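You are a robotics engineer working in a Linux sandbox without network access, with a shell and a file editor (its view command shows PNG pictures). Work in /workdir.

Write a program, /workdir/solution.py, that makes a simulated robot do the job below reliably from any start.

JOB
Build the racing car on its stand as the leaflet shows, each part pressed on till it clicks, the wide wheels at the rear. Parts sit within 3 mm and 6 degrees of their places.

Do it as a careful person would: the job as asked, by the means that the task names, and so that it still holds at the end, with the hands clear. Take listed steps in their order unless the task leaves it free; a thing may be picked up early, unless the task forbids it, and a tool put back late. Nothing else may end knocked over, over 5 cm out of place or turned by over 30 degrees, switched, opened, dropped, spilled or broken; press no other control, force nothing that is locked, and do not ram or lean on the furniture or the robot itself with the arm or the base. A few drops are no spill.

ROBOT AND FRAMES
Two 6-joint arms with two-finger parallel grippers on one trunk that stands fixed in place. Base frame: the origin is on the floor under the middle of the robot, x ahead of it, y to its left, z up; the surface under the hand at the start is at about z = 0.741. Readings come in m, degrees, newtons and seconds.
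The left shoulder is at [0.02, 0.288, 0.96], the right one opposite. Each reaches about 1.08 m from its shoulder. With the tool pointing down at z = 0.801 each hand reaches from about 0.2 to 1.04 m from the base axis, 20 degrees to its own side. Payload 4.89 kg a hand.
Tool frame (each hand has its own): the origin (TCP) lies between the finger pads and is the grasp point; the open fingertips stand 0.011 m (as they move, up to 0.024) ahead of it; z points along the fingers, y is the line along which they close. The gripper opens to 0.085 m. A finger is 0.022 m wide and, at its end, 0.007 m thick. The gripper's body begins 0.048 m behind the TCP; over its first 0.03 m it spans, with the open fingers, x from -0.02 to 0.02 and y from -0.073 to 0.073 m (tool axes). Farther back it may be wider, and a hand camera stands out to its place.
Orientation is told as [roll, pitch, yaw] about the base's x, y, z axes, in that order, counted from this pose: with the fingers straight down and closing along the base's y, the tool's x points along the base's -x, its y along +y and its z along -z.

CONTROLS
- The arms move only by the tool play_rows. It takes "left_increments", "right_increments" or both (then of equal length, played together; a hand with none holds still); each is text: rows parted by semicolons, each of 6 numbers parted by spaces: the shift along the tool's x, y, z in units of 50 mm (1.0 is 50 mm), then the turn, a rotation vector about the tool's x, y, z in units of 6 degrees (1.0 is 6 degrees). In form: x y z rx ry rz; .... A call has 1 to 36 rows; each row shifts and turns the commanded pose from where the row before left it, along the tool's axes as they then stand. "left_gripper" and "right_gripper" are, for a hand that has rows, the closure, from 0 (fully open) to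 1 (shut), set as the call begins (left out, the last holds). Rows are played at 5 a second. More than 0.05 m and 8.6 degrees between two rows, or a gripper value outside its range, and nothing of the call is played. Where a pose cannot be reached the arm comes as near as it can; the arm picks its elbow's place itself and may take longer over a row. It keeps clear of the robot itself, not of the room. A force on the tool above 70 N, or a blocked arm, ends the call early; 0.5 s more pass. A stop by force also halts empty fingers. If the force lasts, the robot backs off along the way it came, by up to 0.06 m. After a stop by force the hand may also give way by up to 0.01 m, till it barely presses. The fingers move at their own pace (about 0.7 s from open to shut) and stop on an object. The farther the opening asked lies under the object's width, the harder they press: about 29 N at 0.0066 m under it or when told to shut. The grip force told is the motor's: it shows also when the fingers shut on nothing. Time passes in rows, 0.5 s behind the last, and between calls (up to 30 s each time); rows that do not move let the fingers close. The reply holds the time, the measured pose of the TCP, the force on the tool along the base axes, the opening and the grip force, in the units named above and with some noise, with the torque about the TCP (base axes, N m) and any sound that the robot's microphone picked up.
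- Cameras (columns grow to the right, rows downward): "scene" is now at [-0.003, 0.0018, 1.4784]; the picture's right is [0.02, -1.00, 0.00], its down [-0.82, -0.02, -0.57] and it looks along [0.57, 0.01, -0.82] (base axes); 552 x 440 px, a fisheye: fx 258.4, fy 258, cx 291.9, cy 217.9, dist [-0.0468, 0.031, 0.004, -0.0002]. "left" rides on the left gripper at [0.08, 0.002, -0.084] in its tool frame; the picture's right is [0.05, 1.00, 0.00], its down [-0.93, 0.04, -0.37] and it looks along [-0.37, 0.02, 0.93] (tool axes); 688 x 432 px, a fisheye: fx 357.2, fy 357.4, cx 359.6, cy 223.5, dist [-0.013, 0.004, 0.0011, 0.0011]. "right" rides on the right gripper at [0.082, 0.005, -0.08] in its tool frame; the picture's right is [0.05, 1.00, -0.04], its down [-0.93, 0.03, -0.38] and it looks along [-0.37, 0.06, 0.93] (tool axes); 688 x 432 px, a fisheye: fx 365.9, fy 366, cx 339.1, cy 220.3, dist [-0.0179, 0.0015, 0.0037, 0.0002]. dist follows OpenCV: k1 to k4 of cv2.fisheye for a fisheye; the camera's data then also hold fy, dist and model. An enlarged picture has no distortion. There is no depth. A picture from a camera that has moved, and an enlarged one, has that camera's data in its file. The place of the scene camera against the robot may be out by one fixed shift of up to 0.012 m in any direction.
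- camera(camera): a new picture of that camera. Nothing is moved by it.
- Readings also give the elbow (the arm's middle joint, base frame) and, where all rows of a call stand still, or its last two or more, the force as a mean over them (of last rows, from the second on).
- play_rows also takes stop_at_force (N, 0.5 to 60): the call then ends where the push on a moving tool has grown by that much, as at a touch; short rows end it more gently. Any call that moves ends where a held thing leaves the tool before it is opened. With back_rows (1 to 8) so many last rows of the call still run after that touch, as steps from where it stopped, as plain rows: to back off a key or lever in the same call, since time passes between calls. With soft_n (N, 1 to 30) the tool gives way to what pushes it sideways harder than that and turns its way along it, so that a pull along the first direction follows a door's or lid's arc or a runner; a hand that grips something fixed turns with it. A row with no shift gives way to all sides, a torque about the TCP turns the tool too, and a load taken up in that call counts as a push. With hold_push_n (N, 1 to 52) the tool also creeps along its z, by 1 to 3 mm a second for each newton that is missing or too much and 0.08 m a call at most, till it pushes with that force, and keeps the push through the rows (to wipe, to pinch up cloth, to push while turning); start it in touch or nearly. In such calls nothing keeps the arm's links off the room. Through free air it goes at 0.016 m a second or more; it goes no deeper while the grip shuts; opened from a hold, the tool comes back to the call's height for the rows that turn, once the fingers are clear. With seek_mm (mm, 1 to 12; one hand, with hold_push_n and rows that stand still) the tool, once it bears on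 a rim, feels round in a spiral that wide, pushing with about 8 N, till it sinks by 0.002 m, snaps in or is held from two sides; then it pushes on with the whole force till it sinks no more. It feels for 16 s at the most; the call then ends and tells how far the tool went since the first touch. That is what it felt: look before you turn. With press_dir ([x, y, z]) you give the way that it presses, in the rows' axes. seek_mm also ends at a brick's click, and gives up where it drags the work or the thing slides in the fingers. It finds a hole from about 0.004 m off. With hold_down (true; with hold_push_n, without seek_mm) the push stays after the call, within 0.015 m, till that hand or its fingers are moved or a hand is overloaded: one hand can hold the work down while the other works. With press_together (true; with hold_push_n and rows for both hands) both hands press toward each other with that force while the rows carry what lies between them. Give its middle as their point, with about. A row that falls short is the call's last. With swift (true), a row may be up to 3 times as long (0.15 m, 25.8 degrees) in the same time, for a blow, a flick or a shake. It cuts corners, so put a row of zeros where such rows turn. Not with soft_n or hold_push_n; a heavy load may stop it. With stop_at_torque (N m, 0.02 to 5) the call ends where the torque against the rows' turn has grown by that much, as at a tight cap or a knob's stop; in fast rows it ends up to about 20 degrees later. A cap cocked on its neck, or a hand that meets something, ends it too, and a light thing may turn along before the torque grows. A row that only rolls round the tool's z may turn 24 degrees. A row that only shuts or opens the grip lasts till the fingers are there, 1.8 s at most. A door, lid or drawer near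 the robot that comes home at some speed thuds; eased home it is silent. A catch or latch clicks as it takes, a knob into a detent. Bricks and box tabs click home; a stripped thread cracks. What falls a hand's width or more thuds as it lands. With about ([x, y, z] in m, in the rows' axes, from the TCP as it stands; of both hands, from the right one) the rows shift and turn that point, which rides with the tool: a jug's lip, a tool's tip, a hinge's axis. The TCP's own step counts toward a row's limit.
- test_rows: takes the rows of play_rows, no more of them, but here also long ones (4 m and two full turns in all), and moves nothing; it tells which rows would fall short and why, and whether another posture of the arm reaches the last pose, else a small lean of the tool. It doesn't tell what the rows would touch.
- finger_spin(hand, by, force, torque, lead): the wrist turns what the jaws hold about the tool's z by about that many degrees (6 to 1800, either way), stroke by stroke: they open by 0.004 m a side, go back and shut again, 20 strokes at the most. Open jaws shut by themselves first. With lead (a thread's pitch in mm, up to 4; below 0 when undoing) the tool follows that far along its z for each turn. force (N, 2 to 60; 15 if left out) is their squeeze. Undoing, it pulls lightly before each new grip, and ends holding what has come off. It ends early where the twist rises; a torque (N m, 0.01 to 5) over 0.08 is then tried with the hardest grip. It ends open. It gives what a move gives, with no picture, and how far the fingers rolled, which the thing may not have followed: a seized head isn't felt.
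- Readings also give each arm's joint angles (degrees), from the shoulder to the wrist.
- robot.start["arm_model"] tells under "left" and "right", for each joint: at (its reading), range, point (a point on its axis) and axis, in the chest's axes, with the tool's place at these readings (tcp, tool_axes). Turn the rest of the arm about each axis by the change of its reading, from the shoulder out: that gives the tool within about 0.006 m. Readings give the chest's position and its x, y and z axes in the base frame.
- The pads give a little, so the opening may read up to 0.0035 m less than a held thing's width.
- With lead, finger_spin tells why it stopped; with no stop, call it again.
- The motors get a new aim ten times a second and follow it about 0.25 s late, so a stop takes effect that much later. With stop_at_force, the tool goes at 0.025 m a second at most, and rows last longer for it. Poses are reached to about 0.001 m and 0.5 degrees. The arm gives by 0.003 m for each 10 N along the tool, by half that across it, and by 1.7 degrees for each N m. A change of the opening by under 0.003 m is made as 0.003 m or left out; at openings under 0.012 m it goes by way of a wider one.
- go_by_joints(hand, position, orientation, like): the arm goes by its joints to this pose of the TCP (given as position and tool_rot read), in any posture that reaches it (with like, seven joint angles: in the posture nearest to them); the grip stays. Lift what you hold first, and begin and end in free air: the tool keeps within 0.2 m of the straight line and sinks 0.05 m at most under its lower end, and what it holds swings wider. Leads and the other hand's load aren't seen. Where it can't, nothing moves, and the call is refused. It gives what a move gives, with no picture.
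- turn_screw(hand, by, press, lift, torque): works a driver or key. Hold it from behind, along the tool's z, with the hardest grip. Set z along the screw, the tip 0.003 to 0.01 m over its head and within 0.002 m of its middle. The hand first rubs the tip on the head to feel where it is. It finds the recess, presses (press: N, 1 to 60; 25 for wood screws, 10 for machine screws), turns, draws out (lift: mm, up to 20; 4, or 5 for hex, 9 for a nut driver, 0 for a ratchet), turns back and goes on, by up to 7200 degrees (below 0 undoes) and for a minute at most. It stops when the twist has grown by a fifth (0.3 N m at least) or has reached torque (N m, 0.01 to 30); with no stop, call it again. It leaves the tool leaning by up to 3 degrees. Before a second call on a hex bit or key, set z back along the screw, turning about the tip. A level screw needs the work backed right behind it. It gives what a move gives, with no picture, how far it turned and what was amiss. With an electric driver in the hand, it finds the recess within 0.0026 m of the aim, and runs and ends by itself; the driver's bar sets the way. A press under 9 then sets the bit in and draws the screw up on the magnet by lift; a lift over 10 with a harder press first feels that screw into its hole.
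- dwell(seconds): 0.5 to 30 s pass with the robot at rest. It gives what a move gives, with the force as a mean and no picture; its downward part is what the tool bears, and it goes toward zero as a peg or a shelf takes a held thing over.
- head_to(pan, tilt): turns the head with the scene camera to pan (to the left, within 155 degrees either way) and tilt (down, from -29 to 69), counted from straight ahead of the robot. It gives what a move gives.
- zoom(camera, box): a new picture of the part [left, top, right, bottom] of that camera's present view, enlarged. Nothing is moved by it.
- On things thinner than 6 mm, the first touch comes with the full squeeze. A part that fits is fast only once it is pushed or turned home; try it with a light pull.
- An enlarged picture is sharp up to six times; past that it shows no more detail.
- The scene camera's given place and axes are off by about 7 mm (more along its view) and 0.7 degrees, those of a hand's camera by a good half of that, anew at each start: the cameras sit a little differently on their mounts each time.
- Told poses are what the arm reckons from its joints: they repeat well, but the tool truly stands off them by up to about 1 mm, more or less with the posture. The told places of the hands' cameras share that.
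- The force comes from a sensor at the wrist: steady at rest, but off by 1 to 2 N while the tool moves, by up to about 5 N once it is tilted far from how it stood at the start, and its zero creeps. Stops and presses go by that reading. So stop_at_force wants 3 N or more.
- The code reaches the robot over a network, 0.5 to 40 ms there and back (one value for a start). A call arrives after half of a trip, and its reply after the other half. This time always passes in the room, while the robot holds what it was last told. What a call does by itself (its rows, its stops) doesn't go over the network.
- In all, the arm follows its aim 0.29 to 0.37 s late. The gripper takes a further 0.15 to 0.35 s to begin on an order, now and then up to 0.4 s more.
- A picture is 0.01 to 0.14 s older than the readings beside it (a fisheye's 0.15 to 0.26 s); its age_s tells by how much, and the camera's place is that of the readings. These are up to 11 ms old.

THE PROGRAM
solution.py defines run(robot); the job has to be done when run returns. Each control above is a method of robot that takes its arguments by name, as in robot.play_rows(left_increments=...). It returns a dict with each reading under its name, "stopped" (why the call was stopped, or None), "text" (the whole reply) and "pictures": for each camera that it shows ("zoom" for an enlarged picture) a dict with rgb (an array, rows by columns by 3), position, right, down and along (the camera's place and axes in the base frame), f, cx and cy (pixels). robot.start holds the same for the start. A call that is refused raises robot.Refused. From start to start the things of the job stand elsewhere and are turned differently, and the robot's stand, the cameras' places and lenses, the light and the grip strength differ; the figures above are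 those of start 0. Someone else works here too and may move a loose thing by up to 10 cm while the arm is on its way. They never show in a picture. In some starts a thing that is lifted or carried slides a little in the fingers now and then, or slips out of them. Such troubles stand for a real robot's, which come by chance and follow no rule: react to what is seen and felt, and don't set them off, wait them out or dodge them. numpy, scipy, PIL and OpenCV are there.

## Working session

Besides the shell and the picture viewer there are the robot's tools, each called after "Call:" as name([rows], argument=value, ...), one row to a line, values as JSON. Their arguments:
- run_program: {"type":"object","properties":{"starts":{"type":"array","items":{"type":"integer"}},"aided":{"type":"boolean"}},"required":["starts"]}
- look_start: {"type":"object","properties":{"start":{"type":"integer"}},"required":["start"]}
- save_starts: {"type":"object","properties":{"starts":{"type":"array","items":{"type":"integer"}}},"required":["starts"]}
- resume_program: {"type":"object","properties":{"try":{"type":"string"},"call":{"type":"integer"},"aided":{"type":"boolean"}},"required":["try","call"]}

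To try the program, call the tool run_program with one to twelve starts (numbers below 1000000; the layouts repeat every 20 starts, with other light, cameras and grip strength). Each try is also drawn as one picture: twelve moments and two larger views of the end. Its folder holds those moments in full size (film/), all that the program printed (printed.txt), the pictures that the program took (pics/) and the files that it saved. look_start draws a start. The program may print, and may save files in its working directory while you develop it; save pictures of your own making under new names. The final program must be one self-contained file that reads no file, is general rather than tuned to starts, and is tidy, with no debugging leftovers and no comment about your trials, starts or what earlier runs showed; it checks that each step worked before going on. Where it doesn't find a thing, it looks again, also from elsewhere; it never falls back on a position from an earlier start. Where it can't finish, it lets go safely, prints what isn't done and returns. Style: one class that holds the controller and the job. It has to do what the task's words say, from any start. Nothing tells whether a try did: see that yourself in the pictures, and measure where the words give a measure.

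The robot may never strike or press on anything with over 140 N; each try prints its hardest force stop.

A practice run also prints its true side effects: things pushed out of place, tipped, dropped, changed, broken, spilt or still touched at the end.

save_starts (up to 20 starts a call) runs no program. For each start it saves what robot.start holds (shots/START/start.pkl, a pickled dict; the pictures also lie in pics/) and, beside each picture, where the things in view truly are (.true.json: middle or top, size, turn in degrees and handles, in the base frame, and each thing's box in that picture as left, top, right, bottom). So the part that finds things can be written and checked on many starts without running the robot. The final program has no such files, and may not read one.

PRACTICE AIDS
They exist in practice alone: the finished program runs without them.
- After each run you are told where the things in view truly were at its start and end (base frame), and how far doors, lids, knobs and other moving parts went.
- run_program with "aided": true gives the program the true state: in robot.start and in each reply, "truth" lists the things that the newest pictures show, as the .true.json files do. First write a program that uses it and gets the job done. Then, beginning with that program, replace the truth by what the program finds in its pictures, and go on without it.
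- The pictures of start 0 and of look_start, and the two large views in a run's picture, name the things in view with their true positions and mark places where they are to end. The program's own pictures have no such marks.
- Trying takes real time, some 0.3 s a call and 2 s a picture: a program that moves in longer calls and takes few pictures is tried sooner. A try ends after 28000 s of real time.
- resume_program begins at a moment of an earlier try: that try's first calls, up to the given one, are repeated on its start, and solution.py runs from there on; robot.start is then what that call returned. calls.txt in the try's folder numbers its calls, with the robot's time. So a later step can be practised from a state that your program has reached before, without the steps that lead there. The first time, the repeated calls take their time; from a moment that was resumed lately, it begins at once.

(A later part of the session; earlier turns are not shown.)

```bash
cd /workdir && cat src/c_vision.py src/c_vision2.py
```

```text
# ---------------------------------------------------------------- pictures

def camera_pose(picture):
    left, _, right = np.linalg.svd(np.array([picture[k] for k in ('right', 'down', 'along')]).T)
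    return frame(1000 * np.array(picture['position']), left @ right)


def view_of(picture, correction=np.eye(4)):
    """An enlarged picture with the pose of the camera that took it."""
    rgb = np.asarray(picture['rgb'])
    return Record(pose=camera_pose(picture) @ correction, focal=picture['f'], rgb=rgb,
                  centre=np.array([picture['cx'], picture['cy']]),
                  size=np.array(rgb.shape[1::-1]), screens=[], blurs={})


def project(view, points):
    """The pixels of points that are given in the camera's frame."""
    return view.centre + view.focal * points[..., :2] / np.maximum(points[..., 2:], 1.0)


def within(view, pixels, border=3):
    return ((pixels > border) & (pixels < view.size - 1 - border)).all(-1)


def blurred(view, sigma):
    """The picture smoothed, on a scale that makes dark and light edges count alike."""
    level = round(np.log2(max(sigma / 0.9, 1)))
    if level not in view.blurs:
        tones = 16 * np.sqrt(view.rgb.astype(np.float32) + 8)
        view.blurs[level] = cv2.GaussianBlur(tones, (0, 0), 0.9 * 2 ** level)
    return view.blurs[level]


def sample(image, pixels):
    return cv2.remap(image, pixels.astype(np.float32), None, cv2.INTER_LINEAR,
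                     borderMode=cv2.BORDER_REPLICATE)


def grid(pose, half, pitch):
    """Points that cover a rectangle in the pose's x-y plane."""
    xs, ys = [pitch * np.arange(-round(h / pitch), round(h / pitch) + 1) for h in half]
    return carry(pose, np.stack(np.broadcast_arrays(xs[None], ys[:, None], 0.0), -1))


def rectified(view, points):
    """What the view shows at a grid's points, and which of them lie in the picture."""
    seen = carry(inv(view.pose), points)
    pitch = norm(points[0, 1] - points[0, 0]) * view.focal / max(np.median(seen[..., 2]), 100)
    pixels = project(view, seen)
    return sample(blurred(view, 0.5 * pitch), pixels), within(view, pixels)


def hues(tones):
    """Blue against red, green against both, and brightness, as logarithms."""
    return 2 * np.log(tones / 256) @ np.array([[-1, 0, 1], [-0.5, 1, -0.5], [1 / 3] * 3], np.float32).T


def board_outline(points, blueness):
    """The blue rectangle that is most like the board: its pose and half sizes."""
    pitch = norm(points[0, 1] - points[0, 0])
    best, found = 0.45, None
    for level in np.linspace(*np.percentile(blueness, [30, 97]), 14):
        mask = cv2.morphologyEx((blueness > level).astype(np.uint8), cv2.MORPH_OPEN, np.ones((3, 3)))
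        for patch in cv2.findContours(mask, cv2.RETR_LIST, cv2.CHAIN_APPROX_SIMPLE)[0]:
            area = cv2.contourArea(patch) * pitch ** 2
            if area > np.prod(BOARD):
                corners = sample(points, cv2.boxPoints(cv2.minAreaRect(patch))[None])[0]
                sides = sorted(corners[[0, 2]] - corners[1], key=norm)
                half = norm(sides, axis=1) / 2
                likeness = area / (4 * half.prod()) - abs(np.log(half / BOARD)).sum()
                if likeness > best:
                    away = unit(np.cross(sides[1] * np.sign(sides[1][1]), Z))
                    axes = np.array([away, np.cross(Z, away), Z]).T
                    best, found = likeness, Record(pose=frame(corners.mean(0), axes), half=half)
    return found


# ---------------------------------------------------------------- matching edges

FINE = 3, 2, 1.2, 0.8, 0.5  # how far edges are looked for, round by round


def body(model, pose, spread=None, axes=np.eye(3), **more):
    """A model at a pose. spread: how far it may shift and turn along the axes, and grow."""
    return Record(model=model, pose=pose, spread=spread, axes=axes, **more)


def middle(thing):
    return carry(thing.pose, thing.model.middle)


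def freedom(shift, lift=None, tilt=0.0, swing=None, growth=0.0):
    lift, swing = shift if lift is None else lift, tilt if swing is None else swing
    return np.array([shift, shift, lift, tilt * DEG, tilt * DEG, swing * DEG, growth]) + 1e-5


def in_sight(view, thing, points, owner, others):
    """Which points of a thing's model lie in the picture with nothing before them."""
    places, eye = carry(thing.pose, points), view.pose[:3, 3]
    clear = within(view, project(view, carry(inv(view.pose), places)))
    way = unit(middle(thing) - eye)
    for other in [thing, *view.screens, *(o for o in others if o is not thing)]:
        rows = np.flatnonzero(clear)
        near = norm(np.cross(middle(other) - eye, way)) < other.model.radius + thing.model.radius
        if near and len(rows):
            back = inv(other.pose)
            clear[rows] = ~hidden(other.model, carry(back, places[rows]), carry(back, eye),
                                  owner[rows] if other is thing else None)
    return clear


def visible_edges(view, thing, others):
    rows, points, weight = contour(thing.model, carry(inv(thing.pose), view.pose[:3, 3]))
    clear = in_sight(view, thing, points, thing.model.owner[rows], others)
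    return points[clear], thing.model.tangent[rows[clear]], weight[clear]


def edge_offsets(view, pose, edges, reach):
    """How far the picture's edges lie beside the model's, and how strong they are."""
    points, tangents, weight = edges
    relative = inv(view.pose) @ pose
    seen = carry(relative, points)
    pixels = project(view, seen)
    along = unit(project(view, carry(relative, points + 0.1 * tangents)) - pixels)
    normal = along[:, ::-1] * [-1, 1]
    zoom = view.focal / seen[:, 2].mean()
    step = max(0.7, reach * zoom / 5)
    image = blurred(view, max(0.9, 0.6 * step))
    offsets = step * np.arange(-10, 11)
    lines = pixels[:, None] + offsets[:, None] * normal[:, None]
    profile = sum(sample(image, lines + k * max(1, zoom / 2) * along[:, None]) for k in (-1, 0, 1))
    slope = norm(profile[:, 2:] - profile[:, :-2], axis=2) * max(0.6, 1.3 / step) / 3
    before, peak, after, offsets = slope[:, :-2], slope[:, 1:-1], slope[:, 2:], offsets[2:-2]
    merit = (((peak >= before) & (peak > after)) * peak / (peak + 12)
             * np.exp(-0.5 * (offsets / max(reach * zoom, 2)) ** 2))
    best = np.arange(len(merit)), merit.argmax(1)
    before, peak, after = before[best], peak[best], after[best]
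    fraction = np.clip(0.5 * (before - after) / (before - 2 * peak + after - 1e-6), -1, 1)
    offset = (offsets[best[1]] + step * fraction) * seen[:, 2] / view.focal
    trust = ((merit[best] > 0) * peak ** 2 / (peak ** 2 + 64)
             / (1 + (offset / max(0.15, 0.4 * reach, 0.5 / zoom)) ** 2))
    ways = np.c_[normal, -(normal * seen[:, :2]).sum(1) / seen[:, 2]] @ view.pose[:3, :3].T
    return Record(offset=offset, weight=weight * trust, ways=ways, normal=normal,
                  places=carry(pose, points), length=weight.sum())


def fit(views, things, reaches, others=(), slack=0.02):
    """Moves the things till their edges lie on the pictures' edges.

    slack is how far each picture may be out. Each thing gets the length of its
    edges in sight, and as its match the share of them that was found.
    """
    first = 7 * len(things)
    prior = np.diag(np.r_[np.zeros(first), np.repeat(np.ones(len(views)) / slack, 2) ** 2])
    for k, thing in enumerate(things):
        axes = block_diag(thing.axes, thing.axes, 1) / thing.spread
        prior[7 * k:7 * k + 7, 7 * k:7 * k + 7] = axes @ axes.T
    moved, edges = np.zeros(len(prior)), {}
    for count, reach in enumerate(np.repeat(reaches, 2)):
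        normal, pull = prior.copy(), -prior @ moved
        for k, thing in enumerate(things):
            thing.length = found = 0.0
            for j, view in enumerate(views):
                if count % 4 == 0:
                    edges[k, j] = visible_edges(view, thing, [*things, *others])
                if len(edges[k, j][0]) > 4:
                    got = edge_offsets(view, thing.pose, edges[k, j], reach)
                    arms = got.places - middle(thing)
                    rows = np.c_[got.ways, np.cross(arms, got.ways), (arms * got.ways).sum(1),
                                 got.normal]
                    columns = np.r_[7 * k:7 * k + 7, first + 2 * j, first + 2 * j + 1]
                    weight = got.weight / max(0.5, reach) ** 2
                    normal[np.ix_(columns, columns)] += rows.T @ (rows * weight[:, None])
                    pull[columns] += rows.T @ (weight * got.offset)
                    thing.length += got.length
                    found += got.weight.sum()
            thing.match = found / (thing.length + 10)
        change = np.linalg.solve(normal, pull)
        moved += change
        moved[first:] = 0
        for thing, step in zip(things, change[:first].reshape(-1, 7)):
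            pivot = frame(middle(thing))
            grown = frame(axes=(1 + step[6] * (thing.spread[6] > 1e-4)) * np.eye(3))
            thing.pose = pivot @ nudge(step) @ grown @ inv(pivot) @ thing.pose


def mount_error(view, tool):
    """How a hand's camera sits off its told place, from a view of the open fingers."""
    model, trials = shape(fingers(OPEN + 0.15), spacing=1.0), []
    for shift in sorted(product(range(-3, 4), repeat=3), key=norm):
        start = frame(view.pose[:3, :3] @ np.multiply(shift, [4, 4, 7])) @ tool
        trials.append(body(model, start, freedom(10, tilt=0.01)))
        fit([view], trials[-1:], [5, 3, 2, 1])
        trials[-1].spread = freedom(10, tilt=0.5)
        fit([view], trials[-1:], [1, 0.6, 0.4, 0.3])
        if sum(trial.match > 0.65 for trial in trials) == 3:
            break
    best = max(trials, key=lambda trial: trial.match)
    return inv(view.pose) @ tool @ inv(best.pose) @ view.pose, best.match


# ---------------------------------------------------------------- searching

DIRECTIONS = 8


def fitness(colours, mean, scatter):
    return -0.5 * (((colours - mean) / scatter) ** 2).sum(-1) - np.log(scatter).sum()


def paint_votes(colours, wood):
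    """For each paint, how well the colours speak for it against the ground: -1 to 1."""
    ground = np.maximum(fitness(colours, [0, 0, -0.04], [0.03, 0.018, 0.15]),
                        fitness(colours, wood - [0, 0, 0.05], [0.07, 0.028, 0.17]))
    ground = np.maximum(ground, -0.5)
    return np.array([np.clip((fitness(colours, *paint) - ground) / 2, -1, 1)
                     for paint in PAINTS.values()])


def prepare(view, distance, blue, wood):
    """Gives a view its maps of votes for each edge direction and each paint."""
    view.shrink = shrink = max(1, round(1.5 * view.focal / distance))
    colours = hues(blurred(view, 0.45 * shrink)[::shrink, ::shrink])
    light = np.concatenate([[0.0]] + [
        (colours - ground)[norm((colours - ground)[..., :2], axis=2) < 0.05, 2]
        for ground in (blue, wood)])
    view.blue, view.wood = blue + np.median(light) * Z, wood - blue
    image = blurred(view, 0.45 * shrink)
    dx, dy = [cv2.Sobel(image, cv2.CV_32F, k, 1 - k, scale=shrink / 8) for k in (1, 0)]
    xx, xy, yy = (dx * dx).sum(2), (dx * dy).sum(2), (dy * dy).sum(2)
    angle, strength = np.arctan2(2 * xy, xx - yy), (xx + yy) / (xx + yy + 150)
    spread = cv2.getStructuringElement(cv2.MORPH_ELLIPSE, (2 * shrink + 1,) * 2)
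    lines = [cv2.dilate(strength * np.cos(angle - 2 * np.pi * k / DIRECTIONS).clip(0) ** 2, spread)
             for k in range(DIRECTIONS)]
    lines = np.array(lines)[:, ::shrink, ::shrink]
    votes = np.concatenate([1.3 * lines - 0.6 * lines.mean(0) - 0.3,
                            paint_votes(colours - view.blue, view.wood)])
    view.votes = np.pad(100 * votes[:, 1:-1, 1:-1], [(0, 0), (1, 1), (1, 1)]).astype(np.int8)


def silence(view, thing):
    """Takes the votes away from the part of a view that a known thing covers."""
    covered = np.zeros(view.votes.shape[1:], np.uint8)
    pixels = project(view, carry(inv(view.pose) @ thing.pose, thing.model.rim)) / view.shrink
    for owner in np.unique(thing.model.owner):
        outline = cv2.convexHull(pixels[thing.model.owner == owner].round().astype(np.int32))
        cv2.fillConvexPoly(covered, outline, 1)
    view.votes[:, cv2.dilate(covered, np.ones((3, 3))) > 0] = 0


def facing(model, eye):
    return np.flatnonzero((unit(eye - model.spots) * model.normals).sum(1) > 0.25)


def paint_numbers(model, rows):
    return np.array([list(PAINTS).index(paint) for paint in model.paints])[model.spot_owner[rows]]


def sketch(model, eye, count=56):
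    """Some edge points and some paint spots of a model, as seen from about that side."""
    key = tuple(np.round(5 * unit(eye - model.middle)).astype(int))
    if key not in model.sketches:
        def evenly(weight):
            marks = (np.arange(count) + 0.5) / count * weight.sum()
            return np.searchsorted(np.cumsum(weight), marks)

        eye = model.middle + 450 * unit(eye - model.middle)
        rows, points, weight = contour(model, eye)
        weight *= norm(np.cross(model.tangent[rows], unit(eye - points)), axis=1)
        lines = evenly(weight * ~hidden(model, points, eye, model.owner[rows]))
        spots = facing(model, eye)[::1 + len(model.spots) // 800]
        area = (unit(eye - model.spots[spots]) * model.normals[spots]).sum(1)
        spots = spots[evenly(area * ~hidden(model, model.spots[spots], eye, model.spot_owner[spots]))]
        ends = points[lines] + model.tangent[rows[lines]]
        model.sketches[key] = (np.array([points[lines], model.spots[spots], ends]),
                               DIRECTIONS + paint_numbers(model, spots))
    return model.sketches[key]


def tally(view, model, poses, shifts):
    """The view's votes for a model at each of the poses, moved by each of the shifts."""
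    relative = inv(view.pose) @ poses
    points, paints = map(np.array, zip(*[sketch(model, back[:3, 3]) for back in inv(relative)]))
    seen = np.einsum('tij,tknj->tkni', relative[:, :3, :3], points) + relative[:, None, None, :3, 3]
    pixels = project(view, seen) / view.shrink
    dx, dy = np.moveaxis(pixels[:, 2] - pixels[:, 0], -1, 0)
    lines = np.round(np.arctan2(dx, -dy) * DIRECTIONS / np.pi).astype(int) % DIRECTIONS
    moves = np.vstack([0 * Z, shifts]) + carry(poses[0], model.middle)
    moves = project(view, carry(inv(view.pose), moves)) / view.shrink
    moves = np.round(moves[1:] - moves[0]).astype(int)
    wide = abs(moves).max()
    votes = np.pad(view.votes, [(0, 0), (2 * wide,) * 2, (2 * wide,) * 2])
    windows = sliding_window_view(votes, (2 * wide + 1,) * 2, axis=(1, 2))
    corner = np.clip(np.round(pixels[:, :2]) + wide, 0, np.subtract(windows.shape[2:0:-1], 1))
    picked = windows[np.stack([lines, paints], 1), *np.moveaxis(corner.astype(int), -1, 0)[::-1]]
    sums = picked.sum((1, 2), dtype=np.int16)
    return sums[:, wide + moves[:, 1], wide + moves[:, 0]] / (200.0 * lines.shape[1])


def likely_spots(views, model, points, count):
    """The grid points round which the views show most of the model's paints."""
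    paints = DIRECTIONS + paint_numbers(model, slice(None))
    shares = np.bincount(paints) / len(paints)
    pitch = norm(points[0, 1] - points[0, 0])
    pixels = [project(view, carry(inv(view.pose), points)) for view in views]
    cover = np.maximum(sum(within(view, p) for view, p in zip(views, pixels)), 1)
    amount = sum(sample(np.tensordot(shares, view.votes[:len(shares)].clip(0), 1), p / view.shrink)
                 for view, p in zip(views, pixels)) / cover
    amount = cv2.GaussianBlur(amount, (0, 0), 0.35 * model.radius / pitch)
    spots, least = [], 0.15 * amount.max()
    while len(spots) < count and amount.max() > least:
        spots.append(points.reshape(-1, 3)[amount.argmax()])
        amount[norm(points - spots[-1], axis=2) < 14 + 0.4 * model.radius] = 0
    return spots


def paint_match(views, thing, others):
    """How well the colours on a thing agree with its paints (-1 to 1), and how often it is seen."""
    model, votes, counts, sightings = thing.model, *np.zeros((2, len(PAINTS))), 0.0
    for view in views:
        rows = facing(model, carry(inv(thing.pose), view.pose[:3, 3]))
        rows = rows[::1 + len(model.spots) // 1000]
        pixels = project(view, carry(inv(view.pose) @ thing.pose, model.spots[rows]))
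        clear = in_sight(view, thing, model.spots[rows], model.spot_owner[rows], others)
        colours = hues(sample(blurred(view, 1), pixels[None])[0]) - view.blue
        paints = paint_numbers(model, rows)
        np.add.at(votes, paints, clear * paint_votes(colours, view.wood)[paints, range(len(rows))])
        np.add.at(counts, paints, clear)
        sightings += within(view, pixels).mean()
    return votes @ (counts + 3) ** -0.5 / (np.sqrt(counts).sum() + 1), sightings


def showing(views, spot, radius=0):
    """The views that show something of a ball round the spot."""
    seen = [carry(inv(view.pose), spot) for view in views]
    return [view for view, point in zip(views, seen)
            if within(view, project(view, point), -radius * view.focal / norm(point))]


def supports(board, spot):
    """What a thing at the spot may lie on: the board, the table or the step between them."""
    local = carry(inv(board.pose), spot) * [1, 1, 0]
    side = np.argmax(abs(local[:2]) - board.half)
    beyond, outward = abs(local[side]) - board.half[side], np.sign(local[side]) * np.eye(3)[side]
    choices = [(beyond < 25, 0, 0), (beyond > -10, 1, 0), (-25 < beyond < 40, 0.45, 18)]
    return [board.pose @ frame(local - drop * BOARD_THICKNESS * Z)
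            @ turn(lean * DEG * np.cross(Z, outward)) for likely, drop, lean in choices if likely]


def guesses(views, model, lies, support, count):
    """The best few poses of a model that lies near the support's origin, with their votes."""
    views = showing(views, support[:3, 3], 0.5 * model.radius)
    turns = np.linspace(0, 2 * np.pi, 4 * round(max(7, model.radius / 4)), endpoint=False)
    poses = np.array([support @ turn(angle * Z) @ lie for lie in lies for angle in turns])
    shifts = grid(np.eye(4), [14 + 0.25 * model.radius] * 2, 1.5).reshape(-1, 3)
    votes = sum((tally(view, model, poses, shifts) for view in views),
                np.zeros((len(poses), len(shifts))))
    best = votes.max(1).reshape(len(lies), -1)
    peaks = np.where((best >= np.roll(best, 1, 1)) & (best >= np.roll(best, -1, 1)), best, -9)
    return [(peaks.flat[k] / max(1, len(views)) ** 0.7, frame(shifts[votes[k].argmax()]) @ poses[k])
            for k in np.argsort(-peaks.ravel())[:count]]


def best_fit(views, part, poses, others, reaches, growth):
    """Fits a part from each of the poses and gives the result with the highest merit."""
    results = [body(part.model, np.eye(4), merit=-1.0)]
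    for pose in poses:
        thing = body(part.model, pose, freedom(4, tilt=10, growth=growth))
        near = showing(views, middle(thing), 0.5 * part.model.radius)
        fit(near, [thing], reaches, others, slack=0.15)
        colour, sightings = paint_match(near, thing, others)
        detail = np.sqrt(thing.length / (9 * part.model.radius * max(sightings, 1)))
        usual = (np.array(part.ups) @ thing.pose[2, :3]).max() > 0.8
        thing.merit = (thing.match - 0.18) * detail + 0.25 * colour + 0.06 * usual
        results.append(thing)
    return max(results, key=lambda result: result.merit)


def flipped(thing):
    """A thing's pose, and the half-turned poses that it could be mistaken for."""
    pivot = frame(thing.model.spots.mean(0))
    axes = 0 * Z, X, Y, Z, unit(Z - X)
    return [thing.pose @ pivot @ turn(np.pi * axis) @ inv(pivot) for axis in axes]


def search(views, part, board, spots, others, reaches=(3, 2, 1.2, 0.8), growth=0.0):
    """The best match of a part that lies near one of the spots."""
    found = []
    for spot in spots:
        here = [guess for support in supports(board, spot)
                for guess in guesses(views, part.model, part.lies, support, 6)]
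        found += sorted(here, key=lambda guess: -guess[0])[:7]
    poses = [pose for _, pose in sorted(found, key=lambda guess: -guess[0])[:14]]
    best = best_fit(views, part, poses, others, reaches, growth)
    return best_fit(views, part, flipped(best) if poses else [], others, reaches, growth)


def at_rest(part, pose):
    """A fitted pose, levelled if the part lies flat; a wheel's x is turned upward."""
    if part.round:
        pose = pose @ turn(np.arctan2(pose[2, 1], pose[2, 0]) * Z)
    up = max((pose[:3, :3] @ lie[2, :3] for lie in part.lies), key=lambda up: up[2])
    pivot = frame(carry(pose, part.model.middle))
    return pivot @ turn(np.cross(up, Z)) @ inv(pivot) @ pose if up[2] > np.cos(4 * DEG) else pose


def overlap(first, second):
    """Whether two things claim the same place."""
    return norm((middle(first) - middle(second))[:2]) < 0.45 * min(
        first.model.radius + second.model.radius, 55)


def mosaic(views, points, balanced=False):
    """The hues that each view shows at a grid's points, masked where it shows none."""
    layers = []
    for view in views:
        tones, seen = rectified(view, points)
        colours = hues(tones) - (view.blue if balanced else 0)
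        layers.append(np.ma.array(colours, mask=np.repeat(~seen[..., None], 3, 2)))
    return np.ma.stack(layers)


def measured_board(views, rough):
    """The board's outline at the height at which the views agree about its rim."""
    def discord(lift):
        colours = mosaic(views, grid(rough.pose @ frame(lift * Z), rough.half + 70, 6), True)
        wood = np.array([view.wood for view in views])[:, None, None]
        return (abs(colours - wood) * [1, 1, 0.2]).sum(-1).clip(0.1, 0.25).var(0).mean()

    lift = 0
    for steps in (np.arange(-70, 71, 10), np.arange(-6, 7, 2)):
        lift = min(lift + steps, key=discord)
    return outlined_board(views, rough, rough.pose[2, 3] + lift)


def outlined_board(views, rough, height):
    points = grid(frame((height - rough.pose[2, 3]) * Z) @ rough.pose, rough.half + 70, 2.5)
    blueness = mosaic(views, points, True)[..., 0].clip(-0.4, -0.1).mean(0).filled(-0.4)
    return board_outline(points, 1.0 * (blueness > -0.25))


def leaflet_behind(views, board):
    """The leaflet as a wedge, from the white of its foot behind the board."""
    strip = frame([board.half[0] + 64, 0, -BOARD_THICKNESS])
    local = grid(strip, (55, board.half[1]), 3)
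    colours = np.ma.median(mosaic(views, carry(board.pose, local), True), 0).filled(0)
    wood = np.median([view.wood for view in views], 0)
    greyness = norm((colours - PAINTS['grey'][0])[..., :2], axis=2)
    paper = (greyness < np.minimum(0.15, norm((colours - wood)[..., :2], axis=2)))
    mask = cv2.morphologyEx((paper & (colours[..., 2] > -0.55)).astype(np.uint8), cv2.MORPH_OPEN,
                            np.ones((25, 3)))
    if not mask.any():
        return []
    xs, ys, _ = local[mask > 0].T
    foot, ys = xs.min() - 3, ys[xs < xs.min() + 25]
    corners = [(foot + x, y, z - BOARD_THICKNESS) for y in (ys.min() - 10, ys.max() + 10)
               for x, z in [(0, 0), (0, 5), (160, 290), (200, 290), (200, 0)]]
    return [body(shape([solid('grey', corners)], spacing=6), board.pose)]


def ground_hues(views, board):
    """The hues of the board and of the table, as one camera shows them."""
    local = grid(np.eye(4), board.half + 110, 4)
    colours = np.ma.median(mosaic(views, carry(board.pose, local)), 0)
    inside = (abs(local[..., :2]) < board.half - 30).all(2)
    outside = (abs(local[..., :2]) > board.half + 30).any(2) & (local[..., 0] < board.half[0])
    return [np.ma.median(colours[where], 0).filled(0) for where in (inside, outside)]


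def bumps_on(views, board):
    """The tops of the chocks: what is neither bare board nor a known thing in any view."""
    points = grid(board.pose @ frame(6 * Z), board.half - 8, 2)
    bare = seen = np.zeros(points.shape[:2], bool)
    for view, colours in zip(views, mosaic(views, points, True)):
        pixels = project(view, carry(inv(view.pose), points)) / view.shrink
        free = sample(cv2.erode(view.votes.any(0).astype(np.float32), np.ones((3, 3))), pixels) > 0.9
        seen, bare = seen | free, bare | (colours[..., 0].filled(-1) > -0.3)
    mask = cv2.morphologyEx((seen & ~bare).astype(np.uint8), cv2.MORPH_OPEN, np.ones((3, 3)))
    return points[mask > 0] + 2 * Z
```

```bash
cd /workdir && cat src/d_*.py src/e_*.py src/f_*.py
```

```text
# ---------------------------------------------------------------- arms

SIDE = {'left': 1, 'right': -1}
OTHER = {'left': 'right', 'right': 'left'}
UPPER_ARM, FOREARM, WRIST_ASIDE, WRIST_ALONG, TOOL_LENGTH = 425.0, 392.0, 134.0, 100.0, 242.0
TOOL_DOWN = np.diag([-1.0, 1.0, -1.0])


def shoulder(hand):
    return np.array([60.0, 420.0 * SIDE[hand], 960.0])


def nearer_hand(place):
    return 'left' if place[1] > 0 else 'right'


def wrist_axes(hand, place, way):
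    """The wrist's middle, the arm's azimuth and the axis of the last joint but one."""
    wrist = place - TOOL_LENGTH * way
    dx, dy, _ = wrist - shoulder(hand)
    azimuth = np.arctan2(dy, dx) + SIDE[hand] * np.arcsin(min(1, WRIST_ASIDE / np.hypot(dx, dy)))
    return wrist, azimuth, unit(np.cross(way, heading(azimuth + np.pi / 2)))


def posture(hand, pose):
    """How the arm stands with its tool at this pose, and whether it can."""
    way = pose[:3, 2]
    wrist, azimuth, axis = wrist_axes(hand, pose[:3, 3], way)
    out, aside = heading(azimuth), heading(azimuth + np.pi / 2)
    knuckle = wrist - WRIST_ALONG * axis - shoulder(hand)
    span = np.hypot(knuckle @ out, knuckle[2])
    bend = np.arccos(np.clip((span ** 2 - UPPER_ARM ** 2 - FOREARM ** 2)
                             / (2 * UPPER_ARM * FOREARM), -1, 1))
    lean = (np.arctan2(knuckle @ out, knuckle[2])
            - np.arctan2(FOREARM * np.sin(bend), UPPER_ARM + FOREARM * np.cos(bend)))
    roll = np.arctan2(-axis @ pose[:3, 1], -axis @ pose[:3, 0])
    inward = -SIDE[hand] * aside
    elbow = shoulder(hand) + UPPER_ARM * (np.sin(lean) * out + np.cos(lean) * Z)
    knuckle = knuckle + shoulder(hand)
    chain = [shoulder(hand) + 138 * inward, elbow + 138 * inward, elbow,
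             knuckle - 145 * inward, knuckle, wrist, wrist - 25 * way, pose[:3, 3] - 100 * way]
    fine = (18 * DEG < bend < 150 * DEG and -60 * DEG < lean < 100 * DEG
            and abs(way @ aside) < np.sin(66 * DEG) and abs(roll) < 170 * DEG)
    return Record(fine=fine, roll=roll, bend=bend, chain=np.array(chain))


def rolled(hand, place, way, roll):
    """The tool's pose from its place, its direction and the last joint's angle."""
    back = -wrist_axes(hand, place, way)[2]
    return frame(place, np.array([back, np.cross(way, back), way]).T) @ turn(-roll * Z)


def between(hand, start, goal, stride=45.0):
    """Poses along a straight line that never wind the wrist past its end."""
    rolls = posture(hand, start).roll, posture(hand, goal).roll
    count = max(1, int(np.ceil(norm(goal[:3, 3] - start[:3, 3]) / stride)),
                int(np.ceil(abs(rolls[1] - rolls[0]) / (8 * DEG))))
    while True:
        poses = []
        for share in np.linspace(0, 1, count + 1):
            blend = (1 - share) * start + share * goal
            roll = (1 - share) * rolls[0] + share * rolls[1]
            poses.append(rolled(hand, blend[:3, 3], unit(blend[:3, 2]), roll))
        widest = max(norm(turn_of(inv(a) @ b)) for a, b in zip(poses, poses[1:]))
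        if widest < 8.4 * DEG or count > 150:
            return poses[1:]
        count = int(np.ceil(count * widest / (8 * DEG)))


def through(hand, corners, stride):
    return [pose for a, b in zip(corners, corners[1:]) for pose in between(hand, a, b, stride)]


def arms_apart(hand, pose, other):
    """The least distance between the two arms' centre lines."""
    chains = posture(hand, pose).chain, posture(OTHER[hand], other).chain
    return cdist(*[np.linspace(c[:-1], c[1:], 9).reshape(-1, 3) for c in chains]).min()


def slant(poses):
    """How far tools lean from straight down."""
    return np.arccos(np.clip(-poses[..., 2, 2], -1, 1))


def line(start, shift, stride):
    count = max(1, int(np.ceil(norm(shift) / stride)))
    return [frame(shift * k / count) @ start for k in range(1, count + 1)]


# ---------------------------------------------------------------- grips

PAD = 11.0
FLIPS = np.eye(4), turn(np.pi * Z)
PUSH_AT = np.array([-2.0, 0.0, 0.0])
SLIDING = np.array([2, 0.3, 2, DEG, 8 * DEG, DEG, 1e-5])  # how a part can move between the pads
FEELING = [(0, 0)] + [radius * heading(angle * DEG)[:2] for radius in (1.7, 3.0)
                      for angle in (0, 180, 90, 270, 45, 225, 135, 315)]


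def grips_of(part):
    """The ways to hold a part: tool poses in its frame, fingertip corners, widths and costs."""
    aside, deep = np.mgrid[-10:11:2, -9:19:1.5].reshape(2, -1, 1)
    grips = []
    for (axis, centre, width, cost), angle in product(part.jaws, np.arange(0, 360, 15) * DEG):
        way = carry(turn(angle * axis), across(axis)[0])
        base = frame(centre, np.c_[np.cross(axis, way), axis, way])
        x, y, z = carry(inv(base), part.model.cloud).T
        faces = [abs(side * y - width / 2) < 1.3 for side in (-1, 1)]
        touch = np.minimum(*[((abs(x[f] - aside) < PAD) & (abs(z[f] - deep + 18) < 18)).sum(1)
                             for f in faces])
        proud = (abs(y) > width / 2 + 1.2) & (abs(y) < width / 2 + 20)
        blocked = ((abs(x[proud] - aside) < PAD + 1.5) & (z[proud] < deep + 1.5)).any(1)
        for k in np.flatnonzero((touch >= 6) & ~blocked):
            tip = base @ frame([aside[k, 0], 0, deep[k, 0]])
            corners = np.array(list(product((-PAD, PAD), (-width / 2 - 9, width / 2 + 9), [0])))
            grips.append((tip @ frame(-fingertip(width - 2) * Z), carry(tip, corners), width,
                          cost + 20 / np.sqrt(min(touch[k], 90)) + 0.15 * abs(aside[k, 0])
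                          + 0.06 * abs(deep[k, 0] - 10.5)))
    poses, corners, widths, costs = map(np.array, zip(*grips))
    return Record(poses=poses, corners=corners, widths=widths, costs=costs)


def strain(grips, pose, heights):
    """What each grip costs on a part at this pose, by its slant and its room over the ground."""
    leaning, room = slant(pose @ grips.poses), heights(carry(pose, grips.corners)).min(1)
    return np.where((leaning < 62 * DEG) & (room > 1.3), 6 * leaning ** 2 + tightness(room), np.inf)


def cheapest(costs, count):
    """Indices of the finite costs in rising order, thinned out more and more as they rise."""
    finite = np.isfinite(costs).sum()
    ranks = np.unique((np.arange(count) / count) ** 2 * finite // 1).astype(int)[:finite]
    return list(zip(*np.unravel_index(costs.argsort(None, 'stable')[ranks], costs.shape)))


def tightness(room):
    return 5 / np.maximum(room, 0.1)


def turnovers(part):
    """For each way that a part lies, how often it must be put down to stand upright."""
    usable = np.array([np.isfinite(strain(part.grips, lie, lambda p: p[..., 2]))
                       for lie in part.lies])
    counts = np.r_[0, np.full(len(usable) - 1, np.inf)]
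    for _ in usable:
        counts = np.minimum(counts, np.where(usable @ usable.T, counts + 1, np.inf).min(1))
    return counts


def way_out(move):
    """How far the hand must draw back from its grip to be clear of the part."""
    return fingertip(move.width) - carry(inv(move.grip), move.part.model.rim)[:, 2].min() + 14


def pushers(point, way, side=None):
    """Poses in which shut fingers bear on a point: down with their tips, or level with an edge."""
    tip = fingertip(0)
    if way[2] < -0.5:
        poses = [frame(point, np.c_[np.cross(side, way), side, way]) @ frame(-tip * Z)]
    else:
        upright = frame(point, np.c_[way, np.cross(way, Z), -Z])
        poses = [upright @ turn(lean * DEG * Y) @ frame([-PAD, 0, -tip]) for lean in (8, 20, 32, 44)]
    return [pose @ flip for pose in poses for flip in FLIPS]


def in_seat(part, seat):
    """Whether a part rests on its pegs or in its hub, needing only a push."""
    off = min((step_of(inv(seat) @ part.pose @ twin) for twin in part.twins),
              key=lambda step: norm(step[3:]))
    return norm(off[:2]) < 2.5 and abs(off[2]) < 5.5 and norm(off[3:5 if part.round else 6]) < 8 * DEG


# ---------------------------------------------------------------- the job

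class CarBuilder:
    """Finds the kit and presses its parts onto the chassis in the leaflet's order.

    A step that didn't work raises RuntimeError; the part is then looked for and tried anew.
    """

    def __init__(self, robot):
        self.robot, self.state = robot, robot.start
        self.lenses = robot.start['pictures']
        self.mounts = {hand: inv(self.tool(hand)) @ camera_pose(self.lenses[hand]) for hand in SIDE}
        self.corrections = dict.fromkeys(SIDE, np.eye(4))
        self.held = dict.fromkeys(SIDE)
        self.ground_hues = {}
        self.board = self.car = None
        self.parts, self.leaflet, self.bumps = [], [], np.zeros((0, 3))
        self.scale, self.clicks = 0.96, 0

    # ------------------------------------------------------------ readings and rows

    def tool(self, hand):
        turned = Rotation.from_euler('xyz', self.state[f'{hand}_tool_rot'], degrees=True)
        return frame(1000 * np.array(self.state[f'{hand}_position']), turned.as_matrix() @ TOOL_DOWN)

    def width(self, hand):
        return 1000 * self.state[f'{hand}_gripper_width']

    def force(self, hand):
        return np.array(self.state[f'{hand}_ft_force'])

    def play(self, paths, rest=0, openings=(), **options):
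        """Leads each hand through its poses, and tells whether the move was stopped."""
        count, rows = max(map(len, paths.values())) + rest, {}
        for hand, path in paths.items():
            poses = [self.tool(hand), *path]
            poses += poses[-1:] * (count - len(path))
            steps = [step_of(inv(a) @ b) / np.repeat([50, 6 * DEG], 3)
                     for a, b in zip(poses, poses[1:])]
            rows[hand] = [' '.join(f'{value:.5f}' for value in step) for step in steps]
        for hand in openings:
            options[f'{hand}_gripper'] = float(np.clip(1 - openings[hand] / OPEN, 0, 1))
        for first in range(0, count, 36):
            orders = {f'{hand}_increments': '; '.join(rows[hand][first:first + 36]) for hand in rows}
            self.state = self.robot.play_rows(**orders, **options)
            sounds = self.state['text'].partition('heard:')[2].partition('\n')[0]
            self.clicks += 'snap' in sounds or 'click' in sounds
            if self.state['stopped']:
                return True
        return False

    def open_to(self, hand, opening, wait=0):
        rows = 3 + wait + int(abs(opening - self.width(hand)) / 20)
        self.play({hand: []}, rows, {hand: opening})

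    def shift(self, hand, shift, stride, **options):
        return self.play({hand: line(self.tool(hand), shift, stride)}, **options)

    def settle(self, hand, goal, tolerance=0.6, point=0 * Z):
        """Goes the short way to a pose, so that this point of the tool's frame comes out right.

        The motors' aim moves in whole millimetres, so the corrections do too.
        """
        for count in range(5):
            start = self.tool(hand)
            askew = norm(turn_of(inv(start) @ goal)) > (0.5 + 0.2 * count + 0.1 * tolerance) * DEG
            turned = frame(start[:3, 3], goal[:3, :3]) if askew else start
            miss = carry(goal, point) - carry(turned, point)
            if not askew and abs(miss).max() < tolerance + 0.05 * count:
                return
            step = step_of(inv(start) @ frame(miss.round()) @ turned)
            shares = np.linspace(0, 1, 2 + int(max(norm(miss) / 4, norm(step[3:]) / 0.08)))[1:]
            stopped = self.play({hand: [start @ nudge(share * step) for share in shares]}, rest=2,
                                stop_at_force=6)
            self.check_hold(hand)
            if stopped:
                if norm(carry(goal, point) - carry(self.tool(hand), point)) > 2.5:
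                    raise RuntimeError('the hand met something')
                return
        if norm(miss) > tolerance + 1.5:
            raise RuntimeError('the hand fell short of its pose')

    def check_hold(self, hand):
        held = self.held[hand]
        if held and self.width(hand) < held.width - min(6, held.width / 2):
            held.part.pose, self.held[hand] = self.tool(hand) @ inv(held.grip), None
            self.forget(held.part)
            raise RuntimeError('it slipped out of the fingers')

    # ------------------------------------------------------------ keeping clear

    def things(self, *but):
        """All that stands at a known place."""
        but += tuple(held.part for held in self.held.values() if held)
        loose = [part for part in self.parts if not part.mounted]
        return [thing for thing in [*self.leaflet, self.car, *loose]
                if thing and thing.pose is not None and not any(thing is b for b in but)]

    def cloud(self, *but):
        return np.vstack([self.bumps] + [carry(t.pose, t.model.coarse) for t in self.things(*but)])

    def heights(self, points):
        """How far points lie above the board or the table."""
        local = carry(inv(self.board.pose), points)
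        return local[..., 2] + BOARD_THICKNESS * (abs(local[..., :2]) > self.board.half + 8).any(-1)

    def room(self, pose, opening, cloud):
        """How much room a hand has at this pose."""
        model = gripper(round(min(opening, OPEN)))
        return min(gap(model, pose, cloud), self.heights(carry(pose, model.rim)).min())

    def parking(self, hand):
        return frame([400, 380 * SIDE[hand], 1060], TOOL_DOWN)

    def effort(self, hand, pose, other=None):
        """How awkward a pose is for the arm; infinite if it is out of reach or unsafe."""
        arm = posture(hand, pose)
        if not arm.fine:
            return np.inf
        wrist = carry(inv(self.board.pose), arm.chain[3:6])
        apart = arms_apart(hand, pose, self.parking(OTHER[hand]) if other is None else other)
        beyond = (abs(wrist[:, 1]) > self.board.half[1] + 150) & (abs(arm.chain[3:6, 1]) > 460)
        if (apart < 125 or wrist[:, 2].min() < 80 or wrist[:, 0].max() > self.board.half[0] + 150
                or beyond.any() or any(gap(t.model, t.pose, arm.chain[3:6], 70) < 70 for t in self.leaflet)):
            return np.inf
        return (25 * DEG / arm.bend) ** 2 + (arm.roll / (150 * DEG)) ** 4 + (170 / apart) ** 4

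    def route(self, hand, goal, opening):
        """Two poses, over the hand and over its goal, and any detour, with a clear way between."""
        start, other, held = self.tool(hand), self.tool(OTHER[hand]), self.held[hand]
        cloud = np.vstack([self.cloud(), carry(other, gripper(OPEN).coarse)])
        apart = min(130, *(arms_apart(hand, pose, other) - 15 for pose in (start, goal)))

        def clear(pose):
            if held and gap(held.part.model, pose @ inv(held.grip), cloud) < 10:
                return False
            return self.room(pose, opening, cloud) > 14 and arms_apart(hand, pose, other) > apart

        for lift, detour in sorted(product(range(0, 300, 15), (0, 120, 240)), key=sum):
            level = min(start[2, 3], goal[2, 3]) + lift
            corners = [frame(max(0, level - pose[2, 3]) * Z) @ pose for pose in (start, goal)]
            if detour:
                farther = max(corners, key=lambda pose: pose[0, 3])
                corners.insert(1, frame(detour * SIDE[hand] * Y) @ farther)
            if not self.board or all(map(clear, corners + through(hand, corners, 15))):
                return corners
        return [frame(max(0, self.board.pose[2, 3] + 200 - pose[2, 3]) * Z) @ pose
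                for pose in (start, goal)]

    def travel(self, hand, goal, opening=None):
        """Takes a hand to a pose by the lowest way that is clear."""
        corners = self.route(hand, goal, max(opening or 0, self.width(hand)))
        rise, sink = (corners[0] - self.tool(hand))[:3, 3], (goal - corners[-1])[:3, 3]
        stride = 18 if self.held[hand] else 40
        stopped = (rise.any() and self.shift(hand, rise, stride, rest=1)
                   or self.play({hand: through(hand, [self.tool(hand), *corners[1:]], stride)}, 3,
                                {} if opening is None else {hand: opening}))
        self.check_hold(hand)
        if stopped:
            raise RuntimeError('the hand was stopped on its way')
        if sink.any():
            self.settle(hand, frame((self.tool(hand) - goal)[2, 3] * Z) @ goal, 2)
        self.settle(hand, goal, 6)

    def park(self, hand):
        if norm(step_of(inv(self.tool(hand)) @ self.parking(hand))) > 10:
            self.travel(hand, self.parking(hand))

    def go(self, hand, goal, opening=None):
        self.park(OTHER[hand])
        self.travel(hand, goal, opening)

    # ------------------------------------------------------------ looking

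    def look(self, hand, target, radius):
        """An enlarged picture of a ball round the target."""
        lens, tool = self.lenses[hand], self.tool(hand)
        seen = carry(inv(tool @ self.mounts[hand] @ self.corrections[hand]), target)
        pixel = [lens['cx'], lens['cy']] + lens['f'] * np.arccos(unit(seen)[2]) * unit(seen[:2])
        size = np.array(np.shape(lens['rgb'])[1::-1])
        half = min(lens['f'] * np.arctan(radius / norm(seen)), size[1] / 2)
        pixel = np.clip(pixel, half, size - half)
        reply = self.robot.zoom(camera=hand, box=[int(v) for v in (*pixel - half, *pixel + half)])
        view = view_of(reply['pictures']['zoom'], self.corrections[hand])
        view.screens = [body(gripper(round(self.width(hand)), camera=False), tool)]
        if hand in self.ground_hues:
            prepare(view, norm(seen), *self.ground_hues[hand])
        return view

    def viewpoint(self, hand, target, way, distance):
        """A safe pose from which the hand's camera sees the target about along that way."""
        cloud, outward = self.cloud(), unit((target - shoulder(hand)) * [1, 1, 0])
        changes = product(np.arange(0, 1.7, 0.1), (0, -20, 20), (1, 1.2, 1.5))
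        for lean, swing, farther in sorted(changes, key=lambda c: c[0] + abs(c[1]) / 150 + c[2]):
            sight = unit(way + lean * outward)
            side = carry(turn(swing * DEG * Z), np.cross(Z, way))
            side = unit(side - sight * (side @ sight))
            pose = (frame(target - farther * distance * sight, np.c_[np.cross(side, sight), side, sight])
                    @ turn(14 * DEG * Y) @ frame(-self.mounts[hand][:3, 3]))
            if np.isfinite(self.effort(hand, pose)) and self.room(pose, OPEN, cloud) > 24:
                return pose
        raise RuntimeError('there is no place to look from')

    def look_round(self, hand, target, distance, radius):
        """Pictures of the target from three sides."""
        dx, dy, _ = target - shoulder(hand)
        views = []
        for angle in np.arctan2(dy, dx) + np.array([-110, 0, 110]) * DEG:
            pose = self.viewpoint(hand, target, unit(0.6 * heading(angle) - Z), distance)
            self.go(hand, pose, None if self.held[hand] else OPEN)
            views.append(self.look(hand, target, radius))
        return views

    def find_board(self):
        """Finds the board roughly with the scene camera."""
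        lens, points = self.lenses['scene'], grid(frame([720, 0, 750]), (450, 850), 5)
        box_ = [int(lens[axis] + half) for half in (-175, 175) for axis in ('cx', 'cy')]
        for pan, tilt in [(0, 45), (-12, 40), (12, 50)]:
            self.robot.head_to(pan=pan, tilt=tilt)
            self.state = self.robot.dwell(seconds=0.6)
            view = view_of(self.robot.zoom(camera='scene', box=box_)['pictures']['zoom'])
            self.board = board_outline(points, hues(rectified(view, points)[0])[..., 0])
            if self.board:
                return
        raise RuntimeError('the board was not found')

    def calibrate(self, hand):
        """Finds how the hand's camera sits by looking at the fingers."""
        for place in [(-220, 250, 250), (-150, 150, 280), (-260, 330, 230)]:
            place = carry(self.board.pose, np.multiply(place, [1, SIDE[hand], 1]))
            self.go(hand, frame(np.maximum(place, [480, -np.inf, 0]), TOOL_DOWN), OPEN)
            view = self.look(hand, carry(self.tool(hand), 5 * Z), 67.5)
            view.screens = []
            correction, match = mount_error(view, self.tool(hand))
            if match > 0.6:
                self.corrections[hand] = correction
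                return
        raise RuntimeError(f'the {hand} camera does not show the fingers')

    def sweep(self, hand, spread):
        """Overlapping pictures of that hand's half of the board."""
        def cell(across_, along):
            return carry(self.board.pose, spread * np.array([across_, SIDE[hand] * along, 0]))

        views = []
        for across_, along in [(-148, 390), (128, 390), (128, 130), (-148, 130)]:
            way = unit((0.28 + across_ / 1700) * self.board.pose[:3, 0] - Z)
            self.go(hand, self.viewpoint(hand, cell(across_, along), way, 450), OPEN)
            views += [self.look(hand, cell(across_, a), 175 * spread) for a in (along, 520 - along)]
        if hand not in self.ground_hues:
            self.ground_hues[hand] = ground_hues(views, self.board)
            for view in views:
                prepare(view, 470, *self.ground_hues[hand])
        return views

    def survey(self, spread=1.0):
        """Looks over the whole workplace and finds the car and every loose part."""
        views = [view for hand in SIDE for view in self.sweep(hand, spread)]
        first = not self.parts
        if first:
            self.board = measured_board(views, self.board) or self.board
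            self.leaflet = leaflet_behind(views, self.board)
        points = grid(self.board.pose @ frame(12 * Z), spread * (self.board.half + 130), 4)
        self.find_car(views, points)
        if first:
            self.measure_car()
        self.find_parts(views, points)
        if first:
            self.bumps = bumps_on(views, self.board)

    def around(self, centre):
        return grid(frame([*centre[:2], self.board.pose[2, 3] + 12]), (150, 150), 4)

    def find_car(self, views, points):
        for view, thing in product(views, self.leaflet):
            silence(view, thing)
        spots = likely_spots(views, self.car.model, points, 3)
        found = search(views, self.car, self.board, spots, self.leaflet, (5, 3, 2, 1.2, 0.8),
                       0.0 if self.parts else 0.04)
        if found.merit < 0.25:
            raise RuntimeError('the car was not found')
        self.stand_car(found.pose)

    def stand_car(self, pose):
        """Takes a fitted pose for the car, which stands level, and any growth as the kit's scale."""
        growth = norm(pose[:3, 0])
        if abs(growth - 1) > 1e-5:
            self.scale *= growth
            self.car = part_of('chassis', self.scale)
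        level = turn(np.arctan2(pose[1, 0], pose[0, 0]) * Z)
        self.car.pose = frame(carry(pose, 36 * Z / growth) - 36 * Z) @ level
        if self.parts:
            self.car.pose[2, 3] = self.board.pose[2, 3]

    def measure_car(self):
        """Takes the kit's scale and the board's height from close pictures of the chassis."""
        centre = middle(self.car)
        views = self.look_round(nearer_hand(centre), centre, 330, 160)
        thing = body(self.car.model, self.car.pose, freedom(4, swing=3, growth=0.02))
        fit(views, [thing], FINE, slack=0.1)
        self.stand_car(thing.pose)
        self.board.pose[2, 3] = self.car.pose[2, 3]
        self.parts = [part_of(name, self.scale, place) for name, place in LEAFLET]

    def check_car(self, views):
        """Tells whether the car stands about where it stood, and if so takes its exact pose."""
        car = body(self.car.model, self.car.pose, freedom(3, 0.3, swing=3))
        fit(views, [car], (5, *FINE))
        if car.match > 0.3:
            self.car.pose = car.pose
        return car.match > 0.3

    def locate_car(self, hand):
        """Finds the car again after it has moved."""
        self.forget(self.car)
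        centre = self.car.last_seen
        self.travel(hand, frame(max(0, centre[2] + 170 - self.tool(hand)[2, 3]) * Z) @ self.tool(hand))
        self.find_car(self.look_round(hand, centre, 400, 240), self.around(centre))

    def forget(self, part):
        if part.pose is not None:
            part.last_seen, part.pose = middle(part), None
            part.last_seen[2] = self.board.pose[2, 3] + 25

    def find_parts(self, views, points):
        """Gives each loose part a pose. The clearest and largest finds are taken first."""
        def accept(part, found):
            rivals = self.things(self.car, *self.leaflet) + part.mistakes
            if not any(overlap(found, rival) for rival in rivals):
                part.pose = found.pose
                for view in views:
                    silence(view, found)

        def best_find(part, count):
            spots = [spot for spot in likely_spots(views, part.model, points, count)
                     if all(norm(spot - middle(mistake)) > 25 for mistake in part.mistakes)]
            return search(views, part, self.board, spots, self.things())

        for view in views:
            silence(view, self.car)
        loose = [part for part in self.parts if not part.mounted]
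        former = [(part, best_fit(views, part, [part.pose], self.things(part), (2, 1.2, 0.8), 0))
                  for part in loose
                  if part.pose is not None and len(showing(views, middle(part), -20)) > 1]
        for part, _ in former:
            self.forget(part)
        for part, found in former:
            if found.merit > 0.4:
                accept(part, found)
        for least, smallest, count in [(0.55, 29, 3), (0.45, 18, 8), (0.45, 0, 8), (0.35, 0, 8),
                                       (0.15, 0, 8)]:
            finds = [(part, best_find(part, count)) for part in loose if part.pose is None
                     and (part.round or part.model.radius > smallest * self.scale)]
            for part, found in sorted(finds, key=lambda find: -find[1].merit - 0.2 * find[0].round):
                if found.merit > least:
                    accept(part, found)

    def inspect(self, part):
        """Looks at a part closely, and tells whether it is there."""
        centre, others = middle(part), self.things(part)
        views = self.look_round(nearer_hand(centre), centre, 240, part.model.radius + 30)
        found = max(best_fit(views, part, flipped(part), others, FINE, 0),
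                    search(views, part, self.board, [centre], others, FINE),
                    key=lambda result: result.merit)
        if found.merit < 0.3:
            part.mistakes.append(body(part.model, part.pose))
            self.forget(part)
            return False
        part.pose, part.mistakes = at_rest(part, found.pose), []
        return True

    def locate(self, part):
        """Makes sure where a part lies, and looks for it ever farther afield if need be."""
        if self.car.pose is None:
            self.locate_car(nearer_hand(self.car.last_seen))
        if part.pose is not None and self.inspect(part):
            return
        for spread in (None, 1.0, 1.15, 1.3):
            if spread:
                self.survey(spread)
            elif part.last_seen is not None:
                views = self.look_round(nearer_hand(part.last_seen), part.last_seen, 400, 170)
                self.find_parts(views, self.around(part.last_seen))
            if part.pose is not None and self.inspect(part):
                return
        raise RuntimeError('it was not found')
```

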